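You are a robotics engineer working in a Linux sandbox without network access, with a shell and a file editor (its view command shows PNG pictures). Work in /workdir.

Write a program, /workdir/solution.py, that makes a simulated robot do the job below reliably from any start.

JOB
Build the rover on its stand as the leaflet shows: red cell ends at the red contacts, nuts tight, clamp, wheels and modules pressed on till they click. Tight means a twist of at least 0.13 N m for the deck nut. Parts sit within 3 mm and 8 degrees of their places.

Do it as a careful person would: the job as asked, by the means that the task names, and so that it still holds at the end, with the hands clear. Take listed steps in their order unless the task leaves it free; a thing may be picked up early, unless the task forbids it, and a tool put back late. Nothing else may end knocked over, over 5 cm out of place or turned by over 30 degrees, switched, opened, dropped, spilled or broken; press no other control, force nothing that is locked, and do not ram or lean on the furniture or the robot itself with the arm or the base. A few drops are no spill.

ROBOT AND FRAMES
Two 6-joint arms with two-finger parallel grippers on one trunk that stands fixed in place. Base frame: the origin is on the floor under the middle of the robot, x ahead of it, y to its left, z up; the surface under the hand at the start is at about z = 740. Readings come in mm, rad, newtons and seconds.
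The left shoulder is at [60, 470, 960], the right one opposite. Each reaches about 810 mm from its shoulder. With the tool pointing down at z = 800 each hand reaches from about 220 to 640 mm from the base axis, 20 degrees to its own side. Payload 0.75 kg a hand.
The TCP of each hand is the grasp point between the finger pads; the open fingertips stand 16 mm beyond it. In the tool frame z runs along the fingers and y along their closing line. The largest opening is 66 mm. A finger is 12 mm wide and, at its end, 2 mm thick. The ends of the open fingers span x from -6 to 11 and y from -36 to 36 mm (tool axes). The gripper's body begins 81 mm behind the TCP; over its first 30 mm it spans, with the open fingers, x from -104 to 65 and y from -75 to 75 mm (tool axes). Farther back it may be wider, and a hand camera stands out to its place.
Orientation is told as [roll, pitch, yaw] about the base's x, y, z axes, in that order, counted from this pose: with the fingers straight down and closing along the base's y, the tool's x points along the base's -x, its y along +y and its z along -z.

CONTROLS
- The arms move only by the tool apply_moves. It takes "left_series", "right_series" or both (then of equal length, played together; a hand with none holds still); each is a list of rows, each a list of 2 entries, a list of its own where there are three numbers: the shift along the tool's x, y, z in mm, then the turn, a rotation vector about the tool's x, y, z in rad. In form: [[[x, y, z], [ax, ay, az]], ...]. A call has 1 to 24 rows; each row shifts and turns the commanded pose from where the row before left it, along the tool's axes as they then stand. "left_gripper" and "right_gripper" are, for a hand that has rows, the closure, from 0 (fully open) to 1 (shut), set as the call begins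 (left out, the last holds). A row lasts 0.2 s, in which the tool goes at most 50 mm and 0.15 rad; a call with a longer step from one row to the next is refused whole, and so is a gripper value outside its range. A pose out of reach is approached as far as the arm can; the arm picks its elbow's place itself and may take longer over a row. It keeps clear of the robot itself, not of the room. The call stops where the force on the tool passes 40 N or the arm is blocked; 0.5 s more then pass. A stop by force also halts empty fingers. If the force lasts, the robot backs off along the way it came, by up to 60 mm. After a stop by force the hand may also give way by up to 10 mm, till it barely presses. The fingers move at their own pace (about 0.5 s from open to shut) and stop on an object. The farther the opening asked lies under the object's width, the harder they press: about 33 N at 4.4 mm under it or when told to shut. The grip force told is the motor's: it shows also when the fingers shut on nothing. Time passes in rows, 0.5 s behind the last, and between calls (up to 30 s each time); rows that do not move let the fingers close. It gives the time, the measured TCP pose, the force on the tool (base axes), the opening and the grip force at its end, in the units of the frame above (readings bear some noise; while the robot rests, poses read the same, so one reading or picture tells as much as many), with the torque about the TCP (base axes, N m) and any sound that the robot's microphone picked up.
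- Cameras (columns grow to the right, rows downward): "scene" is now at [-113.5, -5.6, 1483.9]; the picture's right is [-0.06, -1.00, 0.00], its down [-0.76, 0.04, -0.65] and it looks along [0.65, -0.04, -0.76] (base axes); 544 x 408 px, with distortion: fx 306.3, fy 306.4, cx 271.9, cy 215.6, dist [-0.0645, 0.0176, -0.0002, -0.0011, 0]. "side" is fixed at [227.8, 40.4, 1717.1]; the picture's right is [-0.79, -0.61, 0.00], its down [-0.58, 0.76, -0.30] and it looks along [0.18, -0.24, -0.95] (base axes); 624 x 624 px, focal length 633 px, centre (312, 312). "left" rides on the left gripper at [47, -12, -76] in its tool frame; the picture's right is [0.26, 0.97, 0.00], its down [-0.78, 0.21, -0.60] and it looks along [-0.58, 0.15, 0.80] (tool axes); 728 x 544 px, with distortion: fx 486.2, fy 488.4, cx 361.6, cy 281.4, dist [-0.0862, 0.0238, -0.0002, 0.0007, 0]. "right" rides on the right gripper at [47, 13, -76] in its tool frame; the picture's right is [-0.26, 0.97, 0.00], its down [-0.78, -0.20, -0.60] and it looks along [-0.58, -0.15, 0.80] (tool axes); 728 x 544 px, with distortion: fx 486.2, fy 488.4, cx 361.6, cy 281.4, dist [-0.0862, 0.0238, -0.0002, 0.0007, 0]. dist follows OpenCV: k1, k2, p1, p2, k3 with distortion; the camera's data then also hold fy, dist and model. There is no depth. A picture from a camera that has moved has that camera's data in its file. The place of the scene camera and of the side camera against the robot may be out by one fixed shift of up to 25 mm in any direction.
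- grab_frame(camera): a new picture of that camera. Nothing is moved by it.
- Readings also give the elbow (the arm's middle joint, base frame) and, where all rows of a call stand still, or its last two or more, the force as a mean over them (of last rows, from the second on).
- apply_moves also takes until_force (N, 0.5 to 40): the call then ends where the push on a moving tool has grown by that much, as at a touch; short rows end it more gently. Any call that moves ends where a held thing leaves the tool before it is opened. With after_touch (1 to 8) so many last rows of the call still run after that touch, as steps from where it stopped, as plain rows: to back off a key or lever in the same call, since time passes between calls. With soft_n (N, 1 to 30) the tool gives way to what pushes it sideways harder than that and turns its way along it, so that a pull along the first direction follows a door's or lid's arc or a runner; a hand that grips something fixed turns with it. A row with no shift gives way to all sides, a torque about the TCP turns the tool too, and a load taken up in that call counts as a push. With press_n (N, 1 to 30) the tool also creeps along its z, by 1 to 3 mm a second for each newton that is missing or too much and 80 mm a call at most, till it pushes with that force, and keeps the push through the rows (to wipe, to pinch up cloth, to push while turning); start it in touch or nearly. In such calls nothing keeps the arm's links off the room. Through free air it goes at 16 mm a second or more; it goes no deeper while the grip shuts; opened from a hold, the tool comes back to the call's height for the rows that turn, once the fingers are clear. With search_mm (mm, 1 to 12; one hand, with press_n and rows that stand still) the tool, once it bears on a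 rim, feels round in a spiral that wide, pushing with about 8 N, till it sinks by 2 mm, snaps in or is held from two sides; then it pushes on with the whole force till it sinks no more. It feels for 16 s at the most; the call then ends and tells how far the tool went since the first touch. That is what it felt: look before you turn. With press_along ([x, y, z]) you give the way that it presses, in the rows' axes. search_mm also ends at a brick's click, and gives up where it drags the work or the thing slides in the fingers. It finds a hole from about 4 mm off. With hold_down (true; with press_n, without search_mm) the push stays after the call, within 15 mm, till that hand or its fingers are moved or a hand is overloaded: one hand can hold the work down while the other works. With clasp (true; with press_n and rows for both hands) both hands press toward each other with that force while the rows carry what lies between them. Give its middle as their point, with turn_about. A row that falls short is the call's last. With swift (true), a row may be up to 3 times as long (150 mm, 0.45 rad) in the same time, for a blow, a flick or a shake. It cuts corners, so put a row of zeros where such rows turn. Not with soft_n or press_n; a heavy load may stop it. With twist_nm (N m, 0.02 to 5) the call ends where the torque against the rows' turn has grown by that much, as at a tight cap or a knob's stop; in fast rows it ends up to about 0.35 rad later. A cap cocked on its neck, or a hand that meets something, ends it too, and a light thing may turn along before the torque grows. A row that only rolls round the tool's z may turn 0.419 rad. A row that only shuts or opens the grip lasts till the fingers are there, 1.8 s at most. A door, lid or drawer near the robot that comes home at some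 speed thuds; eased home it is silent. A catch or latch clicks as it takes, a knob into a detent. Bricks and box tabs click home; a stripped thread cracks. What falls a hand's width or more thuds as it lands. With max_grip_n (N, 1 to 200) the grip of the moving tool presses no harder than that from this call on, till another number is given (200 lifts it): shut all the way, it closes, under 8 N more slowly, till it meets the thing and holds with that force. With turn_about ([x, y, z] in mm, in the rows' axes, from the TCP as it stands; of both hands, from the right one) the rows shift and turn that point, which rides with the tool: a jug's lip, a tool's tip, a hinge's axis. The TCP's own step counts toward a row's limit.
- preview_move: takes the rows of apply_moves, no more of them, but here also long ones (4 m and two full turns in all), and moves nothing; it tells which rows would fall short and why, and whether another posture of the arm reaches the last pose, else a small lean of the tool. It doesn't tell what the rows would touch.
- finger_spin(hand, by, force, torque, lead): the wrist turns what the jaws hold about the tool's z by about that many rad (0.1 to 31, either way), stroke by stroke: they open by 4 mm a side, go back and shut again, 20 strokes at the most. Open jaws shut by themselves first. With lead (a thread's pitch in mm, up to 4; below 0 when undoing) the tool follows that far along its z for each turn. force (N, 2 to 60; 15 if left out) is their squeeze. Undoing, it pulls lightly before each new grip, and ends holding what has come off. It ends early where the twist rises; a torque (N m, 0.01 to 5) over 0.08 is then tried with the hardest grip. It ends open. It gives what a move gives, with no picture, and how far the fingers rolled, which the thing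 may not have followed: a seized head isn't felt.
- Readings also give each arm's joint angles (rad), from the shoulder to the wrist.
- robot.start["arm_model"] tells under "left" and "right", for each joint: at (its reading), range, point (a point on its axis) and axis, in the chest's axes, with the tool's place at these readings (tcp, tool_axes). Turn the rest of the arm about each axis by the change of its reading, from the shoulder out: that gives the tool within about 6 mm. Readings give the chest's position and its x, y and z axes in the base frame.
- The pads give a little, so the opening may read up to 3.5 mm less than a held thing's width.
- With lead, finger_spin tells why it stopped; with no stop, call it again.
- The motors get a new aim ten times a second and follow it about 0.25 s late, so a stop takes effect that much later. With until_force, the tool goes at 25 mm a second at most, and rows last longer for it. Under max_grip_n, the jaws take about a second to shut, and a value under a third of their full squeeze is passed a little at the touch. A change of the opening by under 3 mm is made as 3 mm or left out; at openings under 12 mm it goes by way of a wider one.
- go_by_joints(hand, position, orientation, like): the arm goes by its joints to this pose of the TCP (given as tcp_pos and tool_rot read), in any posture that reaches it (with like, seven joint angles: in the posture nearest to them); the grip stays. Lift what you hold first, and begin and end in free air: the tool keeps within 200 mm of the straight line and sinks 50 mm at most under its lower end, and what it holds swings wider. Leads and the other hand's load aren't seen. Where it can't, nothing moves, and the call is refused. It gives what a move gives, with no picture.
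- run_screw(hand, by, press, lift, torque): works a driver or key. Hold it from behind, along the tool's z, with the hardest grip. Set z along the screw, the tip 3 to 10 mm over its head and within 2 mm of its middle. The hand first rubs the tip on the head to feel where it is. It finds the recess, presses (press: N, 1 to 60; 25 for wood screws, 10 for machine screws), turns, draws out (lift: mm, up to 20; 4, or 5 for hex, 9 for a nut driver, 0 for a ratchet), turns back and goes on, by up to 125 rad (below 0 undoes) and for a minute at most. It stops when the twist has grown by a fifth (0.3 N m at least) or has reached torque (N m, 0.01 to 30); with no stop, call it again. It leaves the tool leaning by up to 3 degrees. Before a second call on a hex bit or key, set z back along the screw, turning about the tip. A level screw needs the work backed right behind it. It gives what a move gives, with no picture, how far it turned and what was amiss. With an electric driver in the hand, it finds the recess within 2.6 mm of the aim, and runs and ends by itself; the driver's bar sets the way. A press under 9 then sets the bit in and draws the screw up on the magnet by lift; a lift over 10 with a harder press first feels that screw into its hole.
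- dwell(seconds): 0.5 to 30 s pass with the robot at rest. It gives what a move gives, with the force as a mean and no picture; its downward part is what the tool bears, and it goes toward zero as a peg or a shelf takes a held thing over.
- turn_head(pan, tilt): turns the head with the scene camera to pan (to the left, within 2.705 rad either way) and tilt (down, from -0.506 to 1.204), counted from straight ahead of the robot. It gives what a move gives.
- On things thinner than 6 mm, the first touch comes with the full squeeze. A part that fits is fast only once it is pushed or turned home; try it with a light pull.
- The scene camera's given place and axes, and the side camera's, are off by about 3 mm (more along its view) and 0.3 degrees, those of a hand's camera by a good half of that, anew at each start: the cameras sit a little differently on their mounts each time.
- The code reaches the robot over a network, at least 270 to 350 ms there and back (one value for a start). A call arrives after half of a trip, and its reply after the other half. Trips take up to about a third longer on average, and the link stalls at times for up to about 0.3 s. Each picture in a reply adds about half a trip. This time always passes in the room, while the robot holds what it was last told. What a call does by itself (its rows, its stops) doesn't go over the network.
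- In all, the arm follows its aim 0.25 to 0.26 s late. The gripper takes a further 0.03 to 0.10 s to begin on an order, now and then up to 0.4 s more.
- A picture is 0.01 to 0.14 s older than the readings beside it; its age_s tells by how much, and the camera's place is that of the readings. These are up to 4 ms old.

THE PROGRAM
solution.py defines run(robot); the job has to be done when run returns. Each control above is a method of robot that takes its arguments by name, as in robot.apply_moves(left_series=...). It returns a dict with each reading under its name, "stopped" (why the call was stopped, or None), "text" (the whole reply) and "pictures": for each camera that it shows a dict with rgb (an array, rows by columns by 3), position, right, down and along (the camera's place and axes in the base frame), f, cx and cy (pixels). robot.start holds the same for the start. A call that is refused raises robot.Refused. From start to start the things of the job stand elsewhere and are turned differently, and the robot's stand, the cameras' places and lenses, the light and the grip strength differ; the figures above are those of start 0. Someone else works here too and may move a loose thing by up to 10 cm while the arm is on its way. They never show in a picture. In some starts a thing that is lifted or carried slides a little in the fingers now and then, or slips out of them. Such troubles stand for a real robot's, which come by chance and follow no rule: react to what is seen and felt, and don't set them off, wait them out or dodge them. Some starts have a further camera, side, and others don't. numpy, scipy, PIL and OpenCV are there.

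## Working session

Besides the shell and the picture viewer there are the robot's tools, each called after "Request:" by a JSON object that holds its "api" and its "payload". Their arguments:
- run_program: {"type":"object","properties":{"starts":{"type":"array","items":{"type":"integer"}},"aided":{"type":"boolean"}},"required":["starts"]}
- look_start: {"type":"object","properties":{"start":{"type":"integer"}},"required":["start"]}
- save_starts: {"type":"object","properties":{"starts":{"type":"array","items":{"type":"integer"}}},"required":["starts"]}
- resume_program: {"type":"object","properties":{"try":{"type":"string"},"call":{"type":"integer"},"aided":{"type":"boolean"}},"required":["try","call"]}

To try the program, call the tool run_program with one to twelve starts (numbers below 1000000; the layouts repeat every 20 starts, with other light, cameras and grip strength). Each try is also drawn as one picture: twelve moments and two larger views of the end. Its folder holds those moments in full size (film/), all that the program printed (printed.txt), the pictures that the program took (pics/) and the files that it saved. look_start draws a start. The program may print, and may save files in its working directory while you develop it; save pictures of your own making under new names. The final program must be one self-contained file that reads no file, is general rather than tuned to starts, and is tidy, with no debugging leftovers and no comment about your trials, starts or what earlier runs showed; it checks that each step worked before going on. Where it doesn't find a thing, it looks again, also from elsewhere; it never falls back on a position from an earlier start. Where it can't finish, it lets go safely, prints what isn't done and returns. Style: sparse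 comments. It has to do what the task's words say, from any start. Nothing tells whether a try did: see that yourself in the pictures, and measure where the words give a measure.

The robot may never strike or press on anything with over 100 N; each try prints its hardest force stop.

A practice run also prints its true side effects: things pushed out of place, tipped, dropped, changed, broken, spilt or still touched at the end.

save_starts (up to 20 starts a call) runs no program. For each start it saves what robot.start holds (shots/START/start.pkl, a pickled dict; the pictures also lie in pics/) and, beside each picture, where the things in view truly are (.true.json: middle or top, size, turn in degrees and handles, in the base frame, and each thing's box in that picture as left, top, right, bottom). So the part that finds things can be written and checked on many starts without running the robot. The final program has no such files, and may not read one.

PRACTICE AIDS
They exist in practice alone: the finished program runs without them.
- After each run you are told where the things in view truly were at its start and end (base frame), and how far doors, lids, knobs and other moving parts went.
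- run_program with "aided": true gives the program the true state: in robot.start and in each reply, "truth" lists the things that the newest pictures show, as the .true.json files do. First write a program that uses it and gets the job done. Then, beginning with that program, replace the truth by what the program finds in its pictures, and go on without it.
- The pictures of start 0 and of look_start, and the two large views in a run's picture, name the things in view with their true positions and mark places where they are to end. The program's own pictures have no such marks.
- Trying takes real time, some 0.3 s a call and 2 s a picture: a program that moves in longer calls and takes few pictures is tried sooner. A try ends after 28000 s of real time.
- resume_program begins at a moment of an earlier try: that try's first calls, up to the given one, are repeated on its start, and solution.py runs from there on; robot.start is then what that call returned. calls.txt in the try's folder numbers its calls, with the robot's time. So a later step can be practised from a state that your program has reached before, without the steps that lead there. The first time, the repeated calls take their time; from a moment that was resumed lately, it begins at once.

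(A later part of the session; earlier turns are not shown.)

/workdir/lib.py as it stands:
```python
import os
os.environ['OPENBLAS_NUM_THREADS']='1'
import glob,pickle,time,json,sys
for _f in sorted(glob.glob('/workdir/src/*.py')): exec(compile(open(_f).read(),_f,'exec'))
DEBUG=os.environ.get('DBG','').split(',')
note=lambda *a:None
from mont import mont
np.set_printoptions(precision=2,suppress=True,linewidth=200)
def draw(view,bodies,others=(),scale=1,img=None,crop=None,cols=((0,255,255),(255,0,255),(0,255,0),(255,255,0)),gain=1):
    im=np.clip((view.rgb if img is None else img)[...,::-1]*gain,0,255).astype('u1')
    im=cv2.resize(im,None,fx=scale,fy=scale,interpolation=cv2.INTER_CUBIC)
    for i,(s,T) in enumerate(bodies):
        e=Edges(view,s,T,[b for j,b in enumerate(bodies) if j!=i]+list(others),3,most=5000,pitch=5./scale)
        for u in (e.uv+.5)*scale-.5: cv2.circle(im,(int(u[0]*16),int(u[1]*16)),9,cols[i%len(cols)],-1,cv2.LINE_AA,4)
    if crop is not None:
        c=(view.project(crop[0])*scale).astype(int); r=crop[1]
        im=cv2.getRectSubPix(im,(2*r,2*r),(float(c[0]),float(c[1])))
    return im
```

```bash
cd /workdir; cat src/g_plan.py; cat exp/dev.py exp/r1.py exp/r3.py; cat exp/cfg.json; cat build.py o.sh sub.py
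```

```text
# ---------------------------------------------------------------- planning

PAD_X = 3.3
FINGER = np.array([[-81, -20, 20, 16, 36], [-60, -26, 33, 6, 29], [-45, -22, 27, 4.5, 24], [0, -7.5, 13.7, 0, 7.8],
                   [16, -2.4, 9, 0, 2]])
PALM = [((-21, 21), (-76, 76), (-112, -79)), ((-36, 32), (-36, 36), (-150, -104)), ((45, 65), (-23, 23), (-92, -73)),
        ((-114, -62), (-23, 23), (-143, -102)), ((-32, 32), (-32, 32), (-235, -150))]
DEPTHS = {6: 0., 10: .1, 13: .6, 15: 1.6}
HEADROOM = np.array([0, 1.2, 3, 4, 6, 12])
REGRASP = 4.


def spaced(low, high, pitch):
    return np.linspace(low, high, int(np.ceil((high - low) / pitch)) + 1)


@lru_cache(maxsize=None)
def gripper(inner, outer):
    """Points on the gripper while it opens from one width to another, and the relief layer that each is tried on."""
    rows = []
    for z in (16, 13, 10, 6, 2, -2, -7, -12, -20, -28, -36, -45, -53, -60, -70, -80):
        x0, x1, y0, y1 = (np.interp(z, FINGER[:, 0], column) for column in FINGER.T[1:])
        rows += [(x, side * y, z, 1 if z > -15 else 3) for x in spaced(x0, x1, 3.2 if z > -15 else 11)
                 for y in (y0 + inner / 2, y1 + outer / 2) for side in BOTH]
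    for spans in PALM:
        P = np.array(list(itertools.product(*[spaced(*s, 22) for s in spans])))
        rows += [(*p, 4) for p in P[((P == P.min(0)) | (P == P.max(0))).sum(1) > 1]]
    rows = np.array(rows, np.float32)
    return rows[:, :3], rows[:, 3].astype(int)


def carried(tools, P):
    return P @ tools[:, :3, :3].transpose(0, 2, 1).astype(np.float32) + tools[:, None, :3, 3].astype(np.float32)


def crowding(relief, tools, inner, outer, roomy=0):
    """How deep the gripper, with its margins, dips into things at each tool pose; negative where it is clear."""
    P, layer = gripper(round(inner), round(outer))
    dips = [np.zeros(0)]
    for first in range(0, len(tools), 500):
        X = carried(tools[first:first + 500], P)
        dips.append((relief.under(X, layer + roomy) + HEADROOM[layer + roomy] - X[..., 2]).max(1))
    return np.concatenate(dips)


def strain(hand, tools):
    """How awkward tool poses are for an arm; infinite out of its reach."""
    q, far = hand.arm.joints(inv(hand.base) @ tools)
    q = q - hand.bend(hand.arm.q)
    margin = np.minimum(q - LOW, HIGH - q)
    bent = q[:, 2] - CRANK
    cost = 1.5 * (np.maximum(.95 - bent, 0) / .4) ** 2 + .6 * (np.maximum(1 - margin / .25, 0) ** 2).sum(1)
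    return np.where((margin.min(1) > .03) & (bent > .45) & (far > 250), cost, np.inf)


def sight(hand, tools):
    """The line from the camera to the fingertips."""
    return tools[..., :3, :3] @ unit(10 * EZ - hand.mount[:3, 3])


class Grasps:
    """All the ways to hold a kind of part: tool poses in its frame."""

    def __init__(self, kind):
        scene, rows = Scene([(kind.shape, np.eye(4))]), []
        for n, (middle, closing, width) in enumerate(kind.pinches):
            tried = [(swing(EY, closing) @ rz(flip) @ ry(a), depth)
                     for flip in (0, PI) for a in np.arange(36) * PI / 18 for depth in DEPTHS]
            poses = np.array([pose(middle - R @ [PAD_X, 0, depth], R) for R, depth in tried])
            P, layer = gripper(round(width + 2), round(width + 6))
            gaps = [scene.distance(X, 5.) - 1.5 * (layer - 1) - .3 for X in carried(poses, P).astype(float)]
            rows += [(T, n, width, DEPTHS[depth]) for T, gap, (_, depth) in zip(poses, gaps, tried) if gap.min() > 0]
        self.poses, self.pinch, self.width, self.cost = (np.array(c) for c in zip(*rows))
        self.kind = kind

    def costs(self, hand, T, relief=None, lift=30 * EZ):
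        """The cost of each grasp on a part at T, and the like pose of the part that it is least for.

        Without a relief the part is taken to lie in the open.
        """
        alike = self.kind.alike(T)
        a, g = np.nonzero(alike[:, 2, :3] @ self.poses[:, :3, 2].T < -.42)
        tools = alike[a] @ self.poses[g]
        cost = strain(hand, tools)
        keep = cost < np.inf
        a, g, tools, cost = a[keep], g[keep], tools[keep], cost[keep]
        raised = tools.copy()
        raised[:, :3, 3] += lift
        cost = np.maximum(cost, .6 * strain(hand, raised)) + .5 * np.arccos(-tools[:, 2, 2].clip(-1, 1)) ** 2
        cost += np.arccos(-sight(hand, tools)[:, 2].clip(-1, 1)) ** 2 + 1.5 * tools[:, 2, 1] ** 2
        for width in np.unique(self.width[g]):
            k = np.flatnonzero((self.width[g] == width) & (cost < np.inf))
            if relief is None:
                P, layer = gripper(round(width), round(width + 6))
                rim = np.union1d(ConvexHull(P).vertices, np.flatnonzero(P[:, 2] == 16))
                low = (tools[k, 2, :3] @ P[rim].T + tools[k, 2, 3:] - HEADROOM[layer[rim]]).min(1)
                cost[k[low < apply(T, self.kind.shape.hull)[:, 2].min()]] = np.inf
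            else:
                clear = crowding(relief, tools[k], width, width + 5) < 0
                cost[k[~clear]] = np.inf
                cost[k[clear]] += np.clip(crowding(relief, tools[k[clear]], width, width + 9, 1) / 4, 0, 1)
        table = np.full((len(alike), len(self.poses)), np.inf)
        table[a, g] = cost
        return table.min(0), alike[table.argmin(0)]


grasps_of = lru_cache(maxsize=None)(Grasps)


def parking_spots(relief, kind, hands, most=7):
    """Level, empty spots, well apart, that are handy for both arms."""
    P = np.array([(x, y, 0.) for x in np.arange(-185, 150, 8) for y in np.arange(-400, 401, 8)])
    ring = np.array([(r * np.cos(a), r * np.sin(a), 0) for r in spaced(0, kind.size * .9, 6) for a in np.arange(24) * PI / 12])
    P[:, 2] = relief.under(P)
    level = (P[:, 2] < .5) & (P[:, 0] - kind.size > AREA[0, 0] + 15)
    for layer in (0, 2):
        level &= np.abs(relief.under(P[:, None] + ring, layer) - P[:, 2:]).max(1) < .5
    P = P[level]
    cost = np.max([norm(P - apply(h.base, h.arm.shoulder)) for h in hands], 0) - 3 * P[:, 2]
    cost += relief.under(P[:, None] + ring * (1 + 25 / kind.size), 3).max(1) * 2
    spots = []
    while len(spots) < most and (cost < np.inf).any():
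        spots.append(P[cost.argmin()])
        cost = np.where(norm(P - spots[-1]) < 50 + 12 * len(spots), np.inf, cost)
    return spots


def plan_carry(hands, relief, kind, start, goal, lift, dislike=None):
    """The first move of the cheapest chain of grasps that takes a part to its goal.

    Gives the hand, the grasp's number, the part's pose now and after the move, and whether that is the goal.
    """
    grasps = grasps_of(kind)

    def row(T, *more):
        costs, poses = zip(*[grasps.costs(hand, T, *more) for hand in hands])
        return np.concatenate(costs), np.concatenate(poses)
    own = np.tile(grasps.cost, len(hands))
    (first, starts), (last, goals) = row(start, relief), row(goal, relief, lift)
    first = first + own + (0 if dislike is None else dislike)
    if not min(first.min(), last.min()) < np.inf or max(first.min(), last.min()) == np.inf:
        raise Trouble(f'no grasp reaches the {kind.name}' + ("'s place" if first.min() < np.inf else ''))
    stops, fees = [], []
    if (first + last).min() > first.min() + last.min() + REGRASP + 1:
        for spot, (n, rest) in itertools.product(parking_spots(relief, kind, hands), enumerate(kind.rests)):
            for yaw in np.arange(1 if kind.round and abs(rest[2]) > .99 else 18) * PI / 9:
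                stops.append(relief.dropped(kind.shape, pose(spot, rz(yaw) @ swing(rest, EZ))))
                fees.append(REGRASP + .7 * n)
    table, checked = np.array([row(T)[0] for T in stops]).reshape(len(stops), len(own)), {}
    while True:
        onward, stop_for, next_grasp = last, np.full(len(own), -1), None
        for _ in range(3 * bool(stops)):
            next_grasp = (table + own + onward).argmin(1)
            through = table + ((table + own + onward).min(1) + fees)[:, None]
            stop_for = np.where(through.min(0) < last, through.argmin(0), -1)
            onward = np.minimum(through.min(0), last)
        k = (first + onward).argmin()
        if (first + onward)[k] == np.inf:
            raise Trouble(f'no way to bring the {kind.name} to its place')
        chain = [stop_for[k]]
        while chain[-1] >= 0 and len(chain) < 4:
            chain.append(stop_for[next_grasp[chain[-1]]])
        fresh = [s for s in chain if s >= 0 and s not in checked]
        if not fresh:
            break
        for s in fresh:
            table[s], checked[s] = row(stops[s], relief)
    hand, g = divmod(k, len(grasps.poses))
    plan_carry.note = (first + onward)[k], len(chain) - 1
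    return hands[hand], g, starts[k], goals[k] if chain[0] < 0 else checked[chain[0]][k], chain[0] < 0


def plan_stroke(hands, relief, centre, tilts=np.arange(0, 1.15, .1)):
    """The hand, and the tool poses of the best clockwise stroke on a nut."""
    options, pitch = [], PI / 32
    for hand, tilt, side, dip in itertools.product(hands, tilts, BOTH, (4.2, 2.3)):
        R = ry(side * tilt) @ DOWN
        grip = pose((2.4 * np.sin(tilt) - dip) * EZ - R @ [6.6 * (side < 0 < tilt), 0, 16], R)
        tools = np.array([pose(centre, rz(-a)) @ grip for a in np.arange(64) * pitch])
        cost = strain(hand, tools)
        cost[crowding(relief, tools, 22, 29) > 0] = np.inf
        q = hand.arm.joints(inv(hand.base) @ tools)[0]
        open_ = (cost < np.inf) & (np.abs(q - np.roll(q, 1, 0)).max(1) < .4)
        for first in np.flatnonzero(open_ & ~np.roll(open_, 1)):
            k = (first + np.arange(np.argmin(np.roll(open_, -first)))) % 64
            if len(k) > 3:
                options.append((2.5 / (len(k) - 1) / pitch + 2 * tilt + .3 * cost[k].mean() - .1 * side - .3 * dip, hand, tools[k]))
    if not options:
        raise Trouble('no way to turn a nut')
    return min(options, key=lambda o: o[0])[1:]


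LOOKS = np.array([rz(lean) @ ry(tilt) @ rz(roll - lean) @ DOWN for tilt in np.arange(5) * .22
                  for lean in np.arange(16 if tilt else 1) * PI / 8 for roll in np.arange(12) * PI / 6])


def plan_look(hands, relief, point, distance, along=-EZ):
    """The hand and the tool pose that show a point best from a distance."""
    options = []
    for hand in hands:
        tools = np.tile(np.eye(4), (len(LOOKS), 1, 1))
        aim = apply(hand.mount, np.array([0, .07, 1]) * distance)
        tools[:, :3, :3], tools[:, :3, 3] = LOOKS, point - LOOKS @ aim
        cost = strain(hand, tools) + 5 * np.arccos((LOOKS @ hand.mount[:3, 2] @ unit(along)).clip(-1, 1)) ** 2
        cost += .15 * np.abs(hand.arm.joints(inv(hand.base) @ tools)[0] - hand.arm.q).max(1)
        k = np.flatnonzero(cost < np.inf)
        cost[k[crowding(relief, tools[k], WIDEST, WIDEST, 1) > -15]] = np.inf
        options.append((cost.min(), hand, tools[cost.argmin()]))
    cost, hand, tool = min(options, key=lambda o: o[0])
    if cost == np.inf:
        raise Trouble('no pose to look from')
    return hand, tool


def plan_route(hand, relief, goal):
    """Joint angles to pass on the way to a tool pose, clear of everything."""
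    def raised(T, height):
        inward = unit((apply(hand.base, hand.arm.shoulder) - T[:3, 3]) * [1, 1, 0])
        tools = np.array([shifted(T, height * EZ + pull * inward) for pull in (0, .3 * height, .7 * height, height)])
        return [hand.joints(T) for T in tools[strain(hand, tools) < np.inf][:1]] if height else []

    def dip(path):
        q = np.vstack([np.linspace(a, b, 2 + int(np.abs(b - a) @ LEVER / 18)) for a, b in zip(path, path[1:])])
        tools = np.array([hand.tool(k) for k in q])
        dips = crowding(relief, tools, hand.arm.width, hand.arm.width, 1)
        if hand.load:
            X = carried(tools, apply(hand.grip, hand.load.kind.shape.points[::4]))
            dips = np.maximum(dips, (relief.under(X, 2) - X[..., 2]).max(1))
        from_ends = [norm(tools[:, :3, 3] - tools[k, :3, 3]) + 60 * norm(q - q[k]) for k in (0, -1)]
        allowed = np.max([np.maximum(dips[k] + 1.5 - .25 * d, -14) for k, d in zip((0, -1), from_ends)], 0)
        return (dips - allowed).max()
    here, end, tried = hand.tool(), hand.joints(goal), []
    for up, down in sorted(itertools.product((0, 35, 80, 150), repeat=2), key=sum):
        path = [*raised(here, up), *raised(goal, down), end]
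        tried.append((dip([hand.arm.q, *path]), path))
        if tried[-1][0] < 0:
            return path
    for via in (hand.idle, (hand.idle + end) / 2):
        path = [*raised(here, 80), via, *raised(goal, 80), end]
        tried.append((dip([hand.arm.q, *path]), path))
    depth, path = min(tried, key=lambda t: t[0])
    if depth > 10:
        raise Trouble('no clear way for the arm')
    return path


import os, pickle, time, traceback, json
np.set_printoptions(precision=2, suppress=True, linewidth=220)
_T0 = time.time(); _OUT = open('out.txt', 'w') if 'runs' in os.getcwd() else None; _N = [0, 0]
def note(*a): print('%3d' % _N[0], *a, file=_OUT, flush=True)
_NAMED = {k: v for k, v in globals().items() if isinstance(v, (Kind, Shape))}
_NAMED.update({k + '.shape': v.shape for k, v in _NAMED.items() if isinstance(v, Kind)})
class _P(pickle.Pickler):
    def persistent_id(self, o):
        if isinstance(o, _Spy): return 'robot'
        if isinstance(o, Finder): return 'finder'
        if isinstance(o, type) and o.__name__ in globals(): return 'class ' + o.__name__
        for k, v in _NAMED.items():
            if v is o: return k
class _U(pickle.Unpickler):
    def persistent_load(self, k):
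        if k == 'robot': return self.robot
        if k == 'finder': return Finder()
        return globals()[k[6:]] if k.startswith('class ') else _NAMED[k]
class _Spy:
    def __init__(self, robot): self.r = robot; self.start = robot.start; self.Refused = robot.Refused; self.truth = None
    def __getattr__(self, name):
        def f(**k):
            r = getattr(self.r, name)(**k); _N[0] += 1
            if name == 'grab_frame': self.truth = r.get('truth')
            if r.get('stopped') or 'heard' in r['text']: note('  >>', name, r.get('stopped'), [l for l in r['text'].splitlines() if 'heard' in l])
            return r
        return f
def save(w, S, tag):
    w._relief = (None, None)
    with open('state_%s.pkl' % tag, 'wb') as f: _P(f).dump((w, S, _N[0]))
    note('== saved', tag, 'call', _N[0], 'real %.0f' % (time.time() - _T0), 'cpu %.0f' % time.process_time())
_look = Bench.look
def _logged(self, hand, first=False):
    v = _look(self, hand, first); f = v.__dict__.pop('fit')
    if self.parts or f[0].share < .45: note('    look', *['%d %.2f' % (g.count, g.share) for g in f], change(ORIGIN, self.chassis.T) * [1, 1, 1, 1e3, 1e3, 1e3])
    v.call = _N[0]
    with open('views.log', 'ab') as o: pickle.dump(dict(call=_N[0], hand=hand.arm.name, T=v.T, tool=hand.tool(), width=hand.arm.width, load=hand.load and (hand.load.kind.name, hand.held), parts=[(p.kind.name, p.T, bool(p.seat)) for p in self.parts if p is not hand.load], truth=self.rig.robot.truth, base=hand.base, chassis=self.chassis.T, mount=hand.mount), o)
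    return v
Bench.look = _logged
def session(robot, cls):
    spy = _Spy(robot); cfg = json.load(open('/workdir/exp/cfg.json'))
    if cfg.get('resume'):
        u = _U(open('/workdir/runs/%s/state_%s.pkl' % tuple(cfg['resume']), 'rb')); u.robot = spy; w, S, _N[0] = u.load(); w.__class__ = cls
        N = seats()
        for old, new in zip(S, N):
            new.part = old.part
            if old.part: old.part.seat = new
        S = N; w.top = S[11].part or w.chassis; w.chassis.kind.shape = CHASSIS
        for a in w.rig.arms: a.lean = getattr(a, 'lean', None)
        for p in w.parts + [w.chassis]: p.T = step(change(ORIGIN, p.T))
    else:
        w = cls(Rig(spy)); S = seats(); w.begin(); w.survey()
        for p in w.parts: note(p.kind.name, '%.2f' % p.merit, p.T[:3, 3], p.T[2, :3])
        note('missing', [k.name for k in w.missing()]); save(w, S, 's')
    return w, S, cfg
def run(robot):
    try:
        w, S, cfg = session(robot, Worker)
        for i in cfg['steps']:
            for attempt in range(6):
                try:
                    try:
                        if w.bring(S[i]): break
                    except Stopped as e: note('STOPPED', e); w.recover()
                except Moved as e: note('MOVED', e)
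            save(w, S, i)
    except Exception: note(traceback.format_exc())
def truths(w, hand, name='nut'):
    w.rig.picture('scene')
    return [(t['centre'], t['yaw'], t['tilt']) for t in w.rig.robot.truth or [] if name in t['name'] and t['centre'][2] > 790]
def run(robot):
    try:
        w, S, cfg = session(robot, Worker)
        for i in (10, 11): w.bring(S[i])
        for i, tilts in ((12, [0.]), (13, [.6])):
            seat = S[i]; seat.push = 3; w.bring(seat); part = seat.part
            note(truths(w, 0), part.T[:3, 3], w.goal(seat)[:3, 3])
            hand, tools = plan_stroke(w.hands, w.relief(part), w.goal(seat)[:3, 3], tilts); arm = hand.arm
            note('stroke', len(tools), tools[0][:3, 2]); w.use(hand)
            height = 3.; lifted = lambda: [shifted(T, height * EZ) for T in tools]
            w.go(hand, shifted(tools[0], 35 * EZ)); w.look(hand)
            arm.open_to(29, 1); w.glide(hand, shifted(tools[0], 10 * EZ))
            grips, stalls, last = [6, 6, 8, 10, 13, 16, 20, 25, 33, 33, 33], 0, None
            for k in range(45):
                T = lifted()
                for _ in range(3):
                    miss = apply(hand.tool(), [0, 0, 14]) - apply(T[0], [0, 0, 14])
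                    if norm(miss) < 1: break
                    w.steer(hand, T[0], (0, 0, 14))
                w.sweep(hand, T, wait=5, width=0, max_grip_n=grips[stalls])
                off = apply(hand.tool(), [0, 0, 14]) - apply(T[-1], [0, 0, 14]); tq, wd, F = arm.torque[5], arm.width, arm.force
                w.sweep(hand, T[::-1], wait=3, width=29)
                t = truths(w, hand); t = [x for x in t if abs(x[0][1] + 140 - w.goal(seat)[1, 3]) < 15]
                note('grip', grips[stalls], 'start', miss, 'end', off, 't6 %.3f / %.3f w %.1f' % (tq, arm.torque[5], wd), F, t)
                if not t: break
                if stalls or last is not None and abs(wrap(np.radians(t[0][1] - last))) < .3 * (len(tools) - 1) * PI / 32: stalls += 1
                last = t[0][1]; height = max(height - (len(tools) - 1) / 64, 0)
                if stalls >= (len(grips) if i == 12 else 6): break
            w.back_off(hand); part.T = w.goal(seat)
    except Exception: note(traceback.format_exc())
{"resume":["020_start9","9"]}
import glob,sys
def source(extra=()):
    return ''.join(open(f).read() for f in sorted(glob.glob('/workdir/src/*.py'))+list(extra))
if __name__=='__main__':
    open('/workdir/solution.py','w').write(source(sys.argv[1:]).rstrip()+'\n')
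#!/bin/sh
# o.sh RUN [extra grep -v patterns]
r=$1; shift
cat /workdir/runs/$r*/out.txt | grep -v -e review -e sides -e "   look" "$@" | sed 's/np.float64//g; s/array//g; s/  */ /g' | cut -c1-${W:-200}
def sub(f,a,b):
    f='/workdir/'+f; s=open(f).read(); assert s.count(a)==1,(f,a,s.count(a)); open(f,'w').write(s.replace(a,b))
def swap(f,start,end,new):
    f='/workdir/'+f; s=open(f).read(); i=s.index(start); j=s.index(end,i+1) if end else len(s); open(f,'w').write(s[:i]+new+s[j:])
```

```bash
cd /workdir; ls runs/023*/ | head; W=210 ./o.sh 023 | tail -95
```

```text
calls.txt
film
film.png
out.txt
pics
printed.txt
solution.py
views.log
433 FAILED spacer
433 plan deck left True ((1.2075202337541762), 0) [ 0.2 -0.74 -0.64] [ 0.2 -0.74 -0.64] [ 0.3 -0.01 60.1 ] [-2.74 6.49 14.33]
444 at grasp [ 0. 0.26 -0.73 0. 0. -0. ] [-2.1 1.5 1.5]
445 width 14.7 15.8
448 load 772 0.55 0.58 [ 0.75 0.49 0.47 -0.15 2.47 -0.8 ] [ 0.9 0.5 0.58 -0.53 -1.55 -0.59]
450 to 15.0 0 16.34 [ 0.43 -0.6 0. ] [ 2.2 -2. -0.2]
451 load 769 0.55 0.58 [ 0.76 0.48 0.44 -0.11 2.54 -0.84] [ 0.92 0.49 0.54 -0.44 -1.58 -0.69]
452 to 12.5 0 13.75 [ 0.95 -0.67 0. ] [-1.8 2.4 1.2]
453 to 10.2 0 8.93 [0.02 0.24 0. ] [-0.8 0.6 0.9]
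454 to 8.0 0 8.75 [-0.01 0.27 0. ] [-1.4 0.7 0.9]
455 to 5.5 0 5.56 [-0.46 -0.19 0. ] [-3.1 3.9 1.3]
456 to 2.6 0.0 2.80 [ 0.07 -1.09 0. ] [ 0.2 -0.3 0.4]
457 to -0.2 0.0 0.62 [ 0.68 -1.33 0. ] [ 0.1 -0.4 1.2]
458 load 761 0.55 0.58 [ 0.79 0.48 0.45 0.32 3.32 -0.81] [ 0.93 0.5 0.54 0.15 -0.3 -0.64]
458 seated True ((0.4910701978907426), ([ 0.65, -0.22, 0. ]))
463 inspect (900, (0.57), ([ 0.89, -0.59, 0.34, -3.64, -0.85, -0.9 ])) (900, (0.56), ([ 0.89, -0.57, 0.37, -3.35, -0.65, -0.8 ]))
463 DONE deck
463 plan nut right True ((0.4644717051389585), 0) [ 0.12 -0.12 -0.98] [-0. 0.17 -0.98] [ 73.39 -33.92 68.1 ] [ 4.99 0. 11.28]
474 at grasp [-0.47 -0.4 -0.46 -0.01 -0. 0. ] [-1.2 0.1 1.6]
475 width 21.1 21.8
479 mark 0 0.00 [0. 0. 0.]
479 load 57 0.59 0.59 [-1.44 0.1 -0.76 0.01 -0.72 0. ] [-1.41 0.11 -0.94 0.49 -3.79 0.09]
481 to 13.5 0 13.69 [-0.92 0.14 0. ] [0.8 0.8 1.6]
482 mark 0 0.00 [0. 0. 0.]
482 load 63 0.54 0.56 [-1.39 0.1 -0.91 0.09 -2.59 0.02] [ -1.23 0.08 -1.36 1.17 -14.57 0.22]
483 to 11.0 0 9.64 [-2.01 0.67 0. ] [0.4 0.7 2.6]
484 to 8.7 0 9.66 [-0.22 0.2 0. ] [-3.2 -2.5 -0.6]
485 to 6.5 0 8.76 [1.29 0.87 0. ] [-1.1 -0.6 1.2]
486 to 4.0 0 5.28 [0.33 0.88 0. ] [-5.9 -3.8 2.5]
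487 to 3.8 0.0 5.19 [0.36 0.8 0. ] [ 0.6 -0.3 8.5]
488 to 3.7 0.7 5.19 [0.35 0.8 0. ] [2.1 1.2 9.2]
489 to 3.7 1.4 5.04 [0.48 0.82 0. ] [-0.2 -1.3 12.3]
490 to 3.5 2.1 5.04 [0.42 0.92 0. ] [ 2.7 1.4 10.5]
491 to 3.5 2.1 5.20 [0.34 0.9 0. ] [0.9 2.1 6.1]
492 to 3.7 2.1 4.99 [0.45 0.9 0. ] [-9.1 -6.5 4.9]
493 to 3.5 2.1 4.97 [0.36 0.84 0. ] [4.2 2.7 5.6]
494 mark 0 0.00 [0. 0. 0.]
494 load 61 0.42 0.59 [-1.69 -0.03 -1.15 0.23 4.78 0.04] [-1.56 -0.02 -1.73 0.83 49.88 0.12]
495 to 3.5 2.1 5.00 [-0.25 -0.29 0. ] [-8.2 -5. 5.8]
496 to 3.5 2.1 4.99 [-0.14 -0.18 0. ] [-4. -5.1 9.2]
497 to 3.5 2.1 4.91 [-0.2 -0.11 0. ] [2.2 2. 6.4]
498 to 3.4 2.1 4.88 [-0.11 0.01 0. ] [-10.5 -6.7 5.6]
499 to 3.4 2.1 5.07 [-0.15 0.02 0. ] [-4.7 -3. 4.6]
500 to 3.6 2.1 4.89 [-0.19 0.02 0. ] [-6.6 -2.7 3.6]
501 to 3.4 2.1 5.01 [-0.04 0.17 0. ] [-10. -8. 5.5]
502 to 3.5 2.1 5.06 [-0.2 0.05 0. ] [5.5 2.6 7. ]
503 to 3.6 2.1 5.02 [0.02 0.2 0. ] [-11. -7. 5.6]
504 to 3.5 2.1 4.96 [0.12 0.31 0. ] [-6.8 -7. 10.6]
505 to 3.5 2.1 4.90 [-0.05 0.13 0. ] [3. 2.6 7. ]
506 mark 0 0.00 [0. 0. 0.]
506 load 60 0.03 0.60 [-0.57 0.49 -0.25 -0.05 -0.02 -0.01] [-1.58 -0.08 -1.89 0.76 47.89 0.11]
506 seated False ((5.870548514327979), ([-0.08, 0.26, 0. ]))
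511 mark 0 0.00 [0. 0. 0.]
511 inspect (91, (0.36), ([ 0.8 , -0.64, 0.14, 0.16, 1.75, 0. ])) (93, (0.57), ([ 0.31, -0.18, 4.77, -2.13, 49.78, 0.11]))
511 FAILED nut
512 [([486.0, -173.0, 820.0], 100.0, 0)] [ 73.86 -33.92 72.87] [ 74.04 -33.61 68.1 ]
512 stroke 24 [ 0. 0. -1.]
523 grip 6 start [ 0.56 0.96 -0.53] end [-0.03 0.52 -0.42] t6 -0.026 / -0.029 w 21.4 [-2.3 -1.8 0. ] [([486.0, -173.0, 819.0], -30.0, 0)]
529 grip 6 start [0.22 1.14 0.12] end [-0.28 0.45 0.85] t6 -0.019 / -0.028 w 20.8 [-4.1 -1.5 0.5] [([485.0, -173.0, 819.0], -158.0, 0)]
533 grip 6 start [-0.24 -0.54 -0.77] end [-0.17 0.33 -0.92] t6 -0.008 / -0.041 w 21.4 [ 4.5 2.7 -0.7] [([485.0, -174.0, 819.0], 74.0, 0)]
538 grip 6 start [-0.58 -0.05 -0.45] end [-0.36 -0.06 -0.63] t6 -0.035 / 0.008 w 21.4 [-3. -1.1 -0.3] [([485.0, -174.0, 818.0], -54.0, 0)]
541 grip 6 start [ 0.5 -0.23 -0.36] end [-0.26 -0.23 -0.4 ] t6 -0.013 / -0.040 w 20.8 [-2.1 -0.5 0. ] [([485.0, -174.0, 818.0], 175.0, 0)]
544 grip 6 start [ 0.23 -0.9 -0.14] end [-0.25 0.23 -0.01] t6 0.015 / -0.004 w 21.4 [-0.9 -0.3 0.6] [([485.0, -174.0, 818.0], 47.0, 0)]
547 grip 6 start [ 0.12 -0.63 0.12] end [-0.3 -0.02 0.06] t6 0.006 / -0.038 w 21.4 [-2.7 -1.3 -0.1] [([485.0, -174.0, 818.0], -82.0, 0)]
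551 grip 6 start [0.1 0.18 0.28] end [-0.09 0.87 0.38] t6 -0.010 / -0.026 w 21.4 [-0.8 -0.9 -0.5] [([485.0, -173.0, 817.0], 150.0, 0)]
555 grip 6 start [-0.36 0.2 0.55] end [-0.03 0.63 0.42] t6 0.032 / -0.047 w 21.1 [0. 1. 0.5] [([485.0, -174.0, 817.0], 23.0, 0)]
559 grip 6 start [0.26 0.01 0.7 ] end [-0.41 -0.08 0.47] t6 -0.044 / -0.007 w 21.4 [ 0. -0.7 1.3] [([485.0, -173.0, 817.0], -104.0, 0)]
562 grip 6 start [-0.47 0.54 0.31] end [0.11 0.94 0.06] t6 -0.015 / 0.004 w 21.4 [ 0.1 -1. 0. ] [([485.0, -173.0, 816.0], 127.0, 0)]
566 grip 6 start [ 0.55 -0.24 -0.19] end [-0.19 0. -0.32] t6 -0.042 / 0.017 w 21.4 [-2.5 -0.6 -0.2] [([485.0, -173.0, 816.0], -1.0, 0)]
570 grip 6 start [-0.32 -0.21 0. ] end [ 0.11 0.59 -0.37] t6 -0.037 / 0.026 w 21.1 [0. 0.1 4.2] [([485.0, -173.0, 816.0], -127.0, 0)]
576 grip 6 start [-0.55 0.72 -0.94] end [-0.81 -2.07 -1.74] t6 -0.029 / 0.018 w 20.8 [-3.3 -2.2 2.6] [([486.0, -173.0, 816.0], 119.0, 0)]
581 grip 6 start [-0.24 0.15 0.91] end [-0.29 0.4 0.89] t6 0.003 / -0.026 w 21.1 [-2.1 -2.2 0.6] [([486.0, -173.0, 815.0], -8.0, 0)]
587 grip 6 start [0.79 0.99 1. ] end [-0.38 0.21 1.19] t6 -0.011 / 0.034 w 21.4 [-3.6 -2. -0.2] [([486.0, -173.0, 815.0], -137.0, 0)]
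592 grip 6 start [-0.02 -0.11 -0.31] end [ 0.02 0.58 -0.25] t6 -0.063 / 0.001 w 21.8 [1.3 0.8 0. ] [([485.0, -174.0, 815.0], 105.0, 0)]
595 grip 6 start [-0.53 -0.35 -0.12] end [-0.19 0.61 0.25] t6 -0.065 / 0.003 w 21.8 [ 0.2 0.2 -0.4] [([485.0, -174.0, 815.0], 76.0, 0)]
600 grip 6 start [-0.62 -0.11 0.13] end [-2.35 -6.22 -0.92] t6 -0.106 / -0.007 w 19.2 [-4.7 -5.1 4.9] [([485.0, -173.0, 815.0], 74.0, 0)]
604 grip 8 start [ 0.12 -0.28 0.55] end [ 0.17 -12.18 0.56] t6 -0.269 / 0.023 w 19.2 [-15.2 -13.1 11.5] [([486.0, -173.0, 815.0], 73.0, 0)]
608 grip 10 start [ 0.55 -0.03 0.58] end [-0.74 -2.02 -1.72] t6 -0.124 / -0.008 w 21.8 [-4.3 -4. 3.3] [([485.0, -174.0, 815.0], 68.0, 0)]
614 grip 13 start [-0.23 0.6 1.86] end [-3.83 -8.9 -3.49] t6 -0.182 / -0.016 w 16.6 [-10. -8.2 6.7] [([486.0, -173.0, 815.0], 60.0, 0)]
620 grip 16 start [0.75 0.24 1.37] end [-3.25 -9.09 -0.25] t6 -0.154 / 0.032 w 14.7 [-8.2 -7.4 6.6] [([485.0, -173.0, 815.0], 57.0, 0)]
623 >> apply_moves stopped in row 12 (right hand): the held thing left the tool; the commanded pose is now the measured one []
623 Traceback (most recent call last):
 File "solution.py", line 2057, in run
 w.sweep(hand, T, wait=5, width=0, max_grip_n=grips[stalls])
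 ~~~~~~~^^^^^^^^^^^^^^^^^^^^^^^^^^^^^^^^^^^^^^^^^^^^^^^^^^^^
 File "solution.py", line 1914, in sweep
 hand.arm.roll(hand.joints(tools[-1])[5] - hand.arm.q[5], **options)
 ~~~~~~~~~~~~~^^^^^^^^^^^^^^^^^^^^^^^^^^^^^^^^^^^^^^^^^^^^^^^^^^^^^^
 File "solution.py", line 690, in roll
 self.play_rows([([STILL[0], [0., 0., part]], self.aim @ pose(R=rz(part * (k + 1)))) for k in range(count)], **options)
 ~~~~~~~~~~~~~~^^^^^^^^^^^^^^^^^^^^^^^^^^^^^^^^^^^^^^^^^^^^^^^^^^^^^^^^^^^^^^^^^^^^^^^^^^^^^^^^^^^^^^^^^^^^^^^^^^^^^^^^
 File "solution.py", line 682, in play_rows
 raise Stopped(reply['stopped'])
<run_path>.Stopped: stopped in row 12 (right hand): the held thing left the tool; the commanded pose is now the measured one
```

```bash
cd /workdir; cat show.py; cat src/b_shape.py | sed -n 1,153p
```

```text
"""show.py RUN call... [-z zoom] [-r radius] [-n (no overlay too)] [-a at kind]"""
from lib import *
import argparse
KINDS={k.name:k for k in KIT}
def logs(run):
    d=glob.glob('/workdir/runs/%s*'%run)[0]; out={}
    with open(d+'/views.log','rb') as f:
        while True:
            try: r=pickle.load(f)
            except EOFError: break
            out[r['call']]=r
    pics=sorted(p for p in glob.glob(d+'/pics/*.png') if not os.path.basename(p).startswith('000') and ('left' in p or 'right' in p))
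    for r,p in zip(out.values(),pics[-len(out):]): r['pic']=p
    return out
def view_of(r):
    j=json.load(open(r['pic'][:-4]+'.json')); j['rgb']=cv2.imread(r['pic'])[...,::-1]
    v=View(j); v.T=r['T']; v.raw=j['rgb']
    for hull, side in itertools.product(FINGER_HULLS, BOTH):
        P = (np.array(hull) + [0, r['width'] / 2, 0]) * [1, side, 1]
        P = (P[:, None, None] + (P[:, None] - P[:, None, None]) * np.linspace(0, 1, 8)[:, None]).reshape(-1, 3)
        o = cv2.convexHull(np.clip(v.pixel(apply(inv(r['mount']), P)), -9000, 9000).astype(np.int32))
        cv2.fillConvexPoly(v.free, o, 0); cv2.polylines(v.free, [o], True, 0, 14)
    return v
def bodies_of(r): return [(KINDS[n].shape,T) for n,T,_ in r['parts']]
def state(run,tag):
    import lib
    g=lib.__dict__
    if '_U' not in g:
        keep=g['note']; exec(open('/workdir/exp/dev.py').read(),g); g['note']=lambda *a:print(*a) if g.get('LOUD') else None
    u=g['_U'](open(glob.glob('/workdir/runs/%s*'%run)[0]+'/state_%s.pkl'%tag,'rb')); u.robot=None
    return u.load()
if __name__=='__main__':
    a=argparse.ArgumentParser(); a.add_argument('run'); a.add_argument('calls',type=int,nargs='+'); a.add_argument('-z',type=float,default=1); a.add_argument('-r',type=int,default=0)
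    a.add_argument('-n',action='store_true'); a.add_argument('-p',action='store_true'); a.add_argument('-c',type=int,default=2); a.add_argument('-g',type=float,default=1); a.add_argument('-a',type=float,nargs=3); a=a.parse_args()
    L=logs(a.run); ims=[]
    for c in a.calls:
        r=L[c]; v=view_of(r); B=[(MAT,ORIGIN),(CHASSIS,r.get('chassis',ORIGIN))]+([(KINDS[r['load'][0]].shape,r['load'][1])] if r['load'] else [])
        B+=[b for b in bodies_of(r) if norm(v.project(b[1][:3,3])-v.middle)<600 and apply(inv(v.T),b[1][:3,3])[2]>30]
        crop=(np.array(a.a) if a.a else apply(r['tool'],[3,0,12]),a.r) if a.r else None
        if a.n or a.p: ims.append(draw(v,[],scale=a.z,img=v.raw,crop=crop,gain=a.g))
        if not a.p: ims.append(draw(v,B,scale=a.z,img=v.raw,crop=crop,gain=a.g,cols=[(0,255,255),(0,255,255),(255,0,255) if r['load'] else (0,255,0)]+[(0,255,0)]*30))
    mont(ims,'/workdir/tmp/m.png',a.c,1)
# ---------------------------------------------------------------- shapes

BOX, ROD, LINE = range(3)
AXES = {'x': ry(PI / 2), 'y': rx(-PI / 2), 'z': np.eye(3)}


def box(x, y, z, colour, turn=0.):
    lo, hi = np.sort([x, y, z], axis=1).T
    return [(BOX, (lo + hi) / 2, rz(turn), (hi - lo) / 2, colour)]


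def rod(at, span, radius, colour, axis='z'):
    """A cylinder along an axis; `at` holds its two other coordinates."""
    centre = np.insert(np.array(at, float), 'xyz'.index(axis), np.mean(span))
    return [(ROD, centre, AXES[axis], np.array([radius, radius, abs(span[1] - span[0]) / 2]), colour)]


def plate(x, y, z, r, colour):
    inner_x, inner_y = (x[0] + r, x[1] - r), (y[0] + r, y[1] - r)
    corners = [rod(at, z, r, colour)[0] for at in itertools.product(inner_x, inner_y)]
    return box(inner_x, y, z, colour) + box(x, inner_y, z, colour) + corners


def turned(solids, R):
    return [(kind, R @ centre, R @ axes, half, colour) for kind, centre, axes, half, colour in solids]


def line(a, b, z, colour):
    a, b = np.array([*a, z], float), np.array([*b, z], float)
    return [(LINE, (a + b) / 2, rz(heading(b - a)), np.array([norm(b - a) / 2, 0, 0]), colour)]


def outline(x, y, colour, corner=6):
    return sum([line((u, y[0] + corner), (u, y[1] - corner), 0, colour) for u in x]
               + [line((x[0] + corner, v), (x[1] - corner, v), 0, colour) for v in y], [])


class Shape:
    """A union of solids, with points sampled along their bevelled edges. Blunt solids have no edges to go by."""
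    PITCH = 1.2

    def __init__(self, solids, blunt=(), bevel=0.):
        self.kind, self.centre, self.axes, self.half, self.colour = (np.array(c) for c in zip(*solids, *blunt))
        self.sharp = np.arange(len(self.kind)) < len(solids)
        rows = [np.c_[np.full(len(e), i), np.arange(len(e)), e]
                for i in range(len(solids)) for e in self._edges(self.kind[i], self.half[i])]
        rows = np.vstack(rows)
        self.owner, self.rank = rows[:, 0].astype(int), rows[:, 1].astype(int)
        axes, self.bevel = self.axes[self.owner], np.minimum(bevel, .3 * self.half.min(1))[self.owner]
        self.points = self.centre[self.owner] + np.einsum('nij,nj->ni', axes, rows[:, 2:5])
        self.along, self.face_a, self.face_b = (np.einsum('nij,nj->ni', axes, rows[:, k:k + 3]) for k in (5, 8, 11))
        P = np.vstack([self.corners(i) for i in range(len(self.kind))])
        self.hull = P[ConvexHull(P).vertices]

    def corners(self, i):
        rim = [(np.cos(t), np.sin(t)) for t in np.arange(24) * PI / 12]
        outline_ = rim if self.kind[i] == ROD else itertools.product((-1, 1), (-1, 1))
        return np.array([(x, y, z) for x, y in outline_ for z in (-1, 1)]) * self.half[i] @ self.axes[i].T + self.centre[i]

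    def _run(self, half):
        n = int((2 * half - .8) / self.PITCH)
        return (np.arange(n) - (n - 1) / 2) * self.PITCH

    def _edges(self, kind, h):
        def pack(*columns):
            return np.hstack(np.broadcast_arrays(*columns))
        eye = np.eye(3)
        if kind == LINE:
            yield pack(np.outer(self._run(h[0]), EX), EX, EZ, EZ)
        elif kind == BOX:
            for k, a, b in itertools.product(range(3), (-1, 1), (-1, 1)):
                u, v = a * eye[k - 1], b * eye[k - 2]
                if h[k] > 1.1:
                    yield pack(np.outer(self._run(h[k]), eye[k]) + (u + v) * h, eye[k], u, v)
        else:
            t = np.linspace(0, 2 * PI, max(12, int(2 * PI * h[0] / self.PITCH)), endpoint=False)
            out = np.c_[np.cos(t), np.sin(t), 0 * t]
            for end in (-1, 1) if h[2] > .1 else (1,):
                yield pack(out * h[0] + end * h[2] * EZ, np.cross(EZ, out), out, end * EZ)

    def edges(self, eye):
        """Points, tangents, owners and ranks of the edges that face an eye, and how their bevels shift them."""
        a, b = (((eye - self.points) * face).sum(1) for face in (self.face_a, self.face_b))
        share = np.where(np.minimum(a, b) > 0, .5, (a > b) == (a + b > 0))[:, None]
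        inset = -self.bevel[:, None] * (share * self.face_a + (1 - share) * self.face_b)
        found = [[column[np.maximum(a, b) > 0] for column in (self.points, self.along, self.owner, self.rank, inset)]]
        for i in np.flatnonzero(self.sharp & (self.kind == ROD) & (self.half[:, 2] > 1.1)):
            e, r = (eye - self.centre[i]) @ self.axes[i], self.half[i, 0]
            if norm(e[:2]) > 1.5 * r:
                run = self._run(self.half[i, 2])
                for side in (-1, 1):
                    t = heading(e) + side * np.arccos(r / norm(e[:2]))
                    P = (np.outer(run, EZ) + [r * np.cos(t), r * np.sin(t), 0]) @ self.axes[i].T + self.centre[i]
                    found.append((P, 0 * P + self.axes[i][:, 2], np.full(len(P), i), np.arange(len(P)), 0 * P))
        return [np.concatenate(c) for c in zip(*found)]


class Scene:
    """Placed shapes, for casting rays and measuring clearances."""

    def __init__(self, bodies):
        columns = []
        for n, (shape, T) in enumerate(bodies):
            k = shape.kind != LINE
            columns.append((shape.kind[k], apply(T, shape.centre[k]), T[:3, :3] @ shape.axes[k], shape.half[k],
                            shape.colour[k], np.full(k.sum(), n), np.flatnonzero(k)))
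        self.kind, self.centre, self.axes, self.half, self.colour, self.body, self.index = (
            np.concatenate(c) for c in zip(*columns))
        self.radius = norm(self.half)

    def cast(self, eye, rays):
        """Range, solid (-1: none) and surface normal of the first hit of unit rays."""
        to = self.centre - eye
        ray, solid = np.nonzero(rays @ to.T > np.where(norm(to) > self.radius, np.sqrt(
            np.maximum((to ** 2).sum(1) - self.radius ** 2, 0)), -1e9))
        o = np.einsum('nji,nj->ni', self.axes, -to)[solid]
        d = np.einsum('nji,nj->ni', self.axes[solid], rays[ray])
        d[np.abs(d) < 1e-9] = 1e-9
        h, round_ = self.half[solid], self.kind[solid] == ROD
        near, far = -o / d - h / np.abs(d), -o / d + h / np.abs(d)
        a, b = d[:, 0] ** 2 + d[:, 1] ** 2, o[:, 0] * d[:, 0] + o[:, 1] * d[:, 1]
        root = b * b - a * (o[:, 0] ** 2 + o[:, 1] ** 2 - h[:, 0] ** 2)
        root = np.sign(root) * np.sqrt(np.abs(root))
        near[round_, :2], far[round_, :2] = ((-b - root) / a)[round_, None], ((-b + root) / a)[round_, None]
        t = near.max(1)
        hits = np.flatnonzero((t < far.min(1)) & (t > 0))
        hits = hits[np.argsort(-t[hits])]
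        first = np.full(len(rays), -1)
        first[ray[hits]] = hits
        met = first >= 0
        k = first[met]
        face = near[k].argmax(1)
        n = -np.eye(3)[face] * np.sign(d[k])
        wall = round_[k] & (face < 2)
        n[wall] = unit((o[k] + d[k] * t[k, None]) * [1, 1, 0])[wall]
        reach, which, normal = np.full(len(rays), 1e4), np.full(len(rays), -1), np.tile(EZ, (len(rays), 1))
        reach[met], which[met], normal[met] = t[k], solid[k], np.einsum('nij,nj->ni', self.axes[solid[k]], n)
        return reach, which, normal

    def distance(self, P, limit=30.):
        """Distance of each point from the nearest solid (negative inside), up to a limit."""
        gap = (P ** 2).sum(1)[:, None] - 2 * P @ self.centre.T + (self.centre ** 2).sum(1)
        point, solid = np.nonzero(gap < (self.radius + limit) ** 2)
        q = np.einsum('nji,nj->ni', self.axes[solid], P[point] - self.centre[solid])
        round_ = self.kind[solid] == ROD
        q[round_, 0] = norm(q[round_, :2])
        q = np.abs(q) - self.half[solid]
        q[round_, 1] = -1e3
        out = np.full(len(P), float(limit))
        np.minimum.at(out, point, norm(np.maximum(q, 0)) + np.minimum(q.max(1), 0))
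        return out
```

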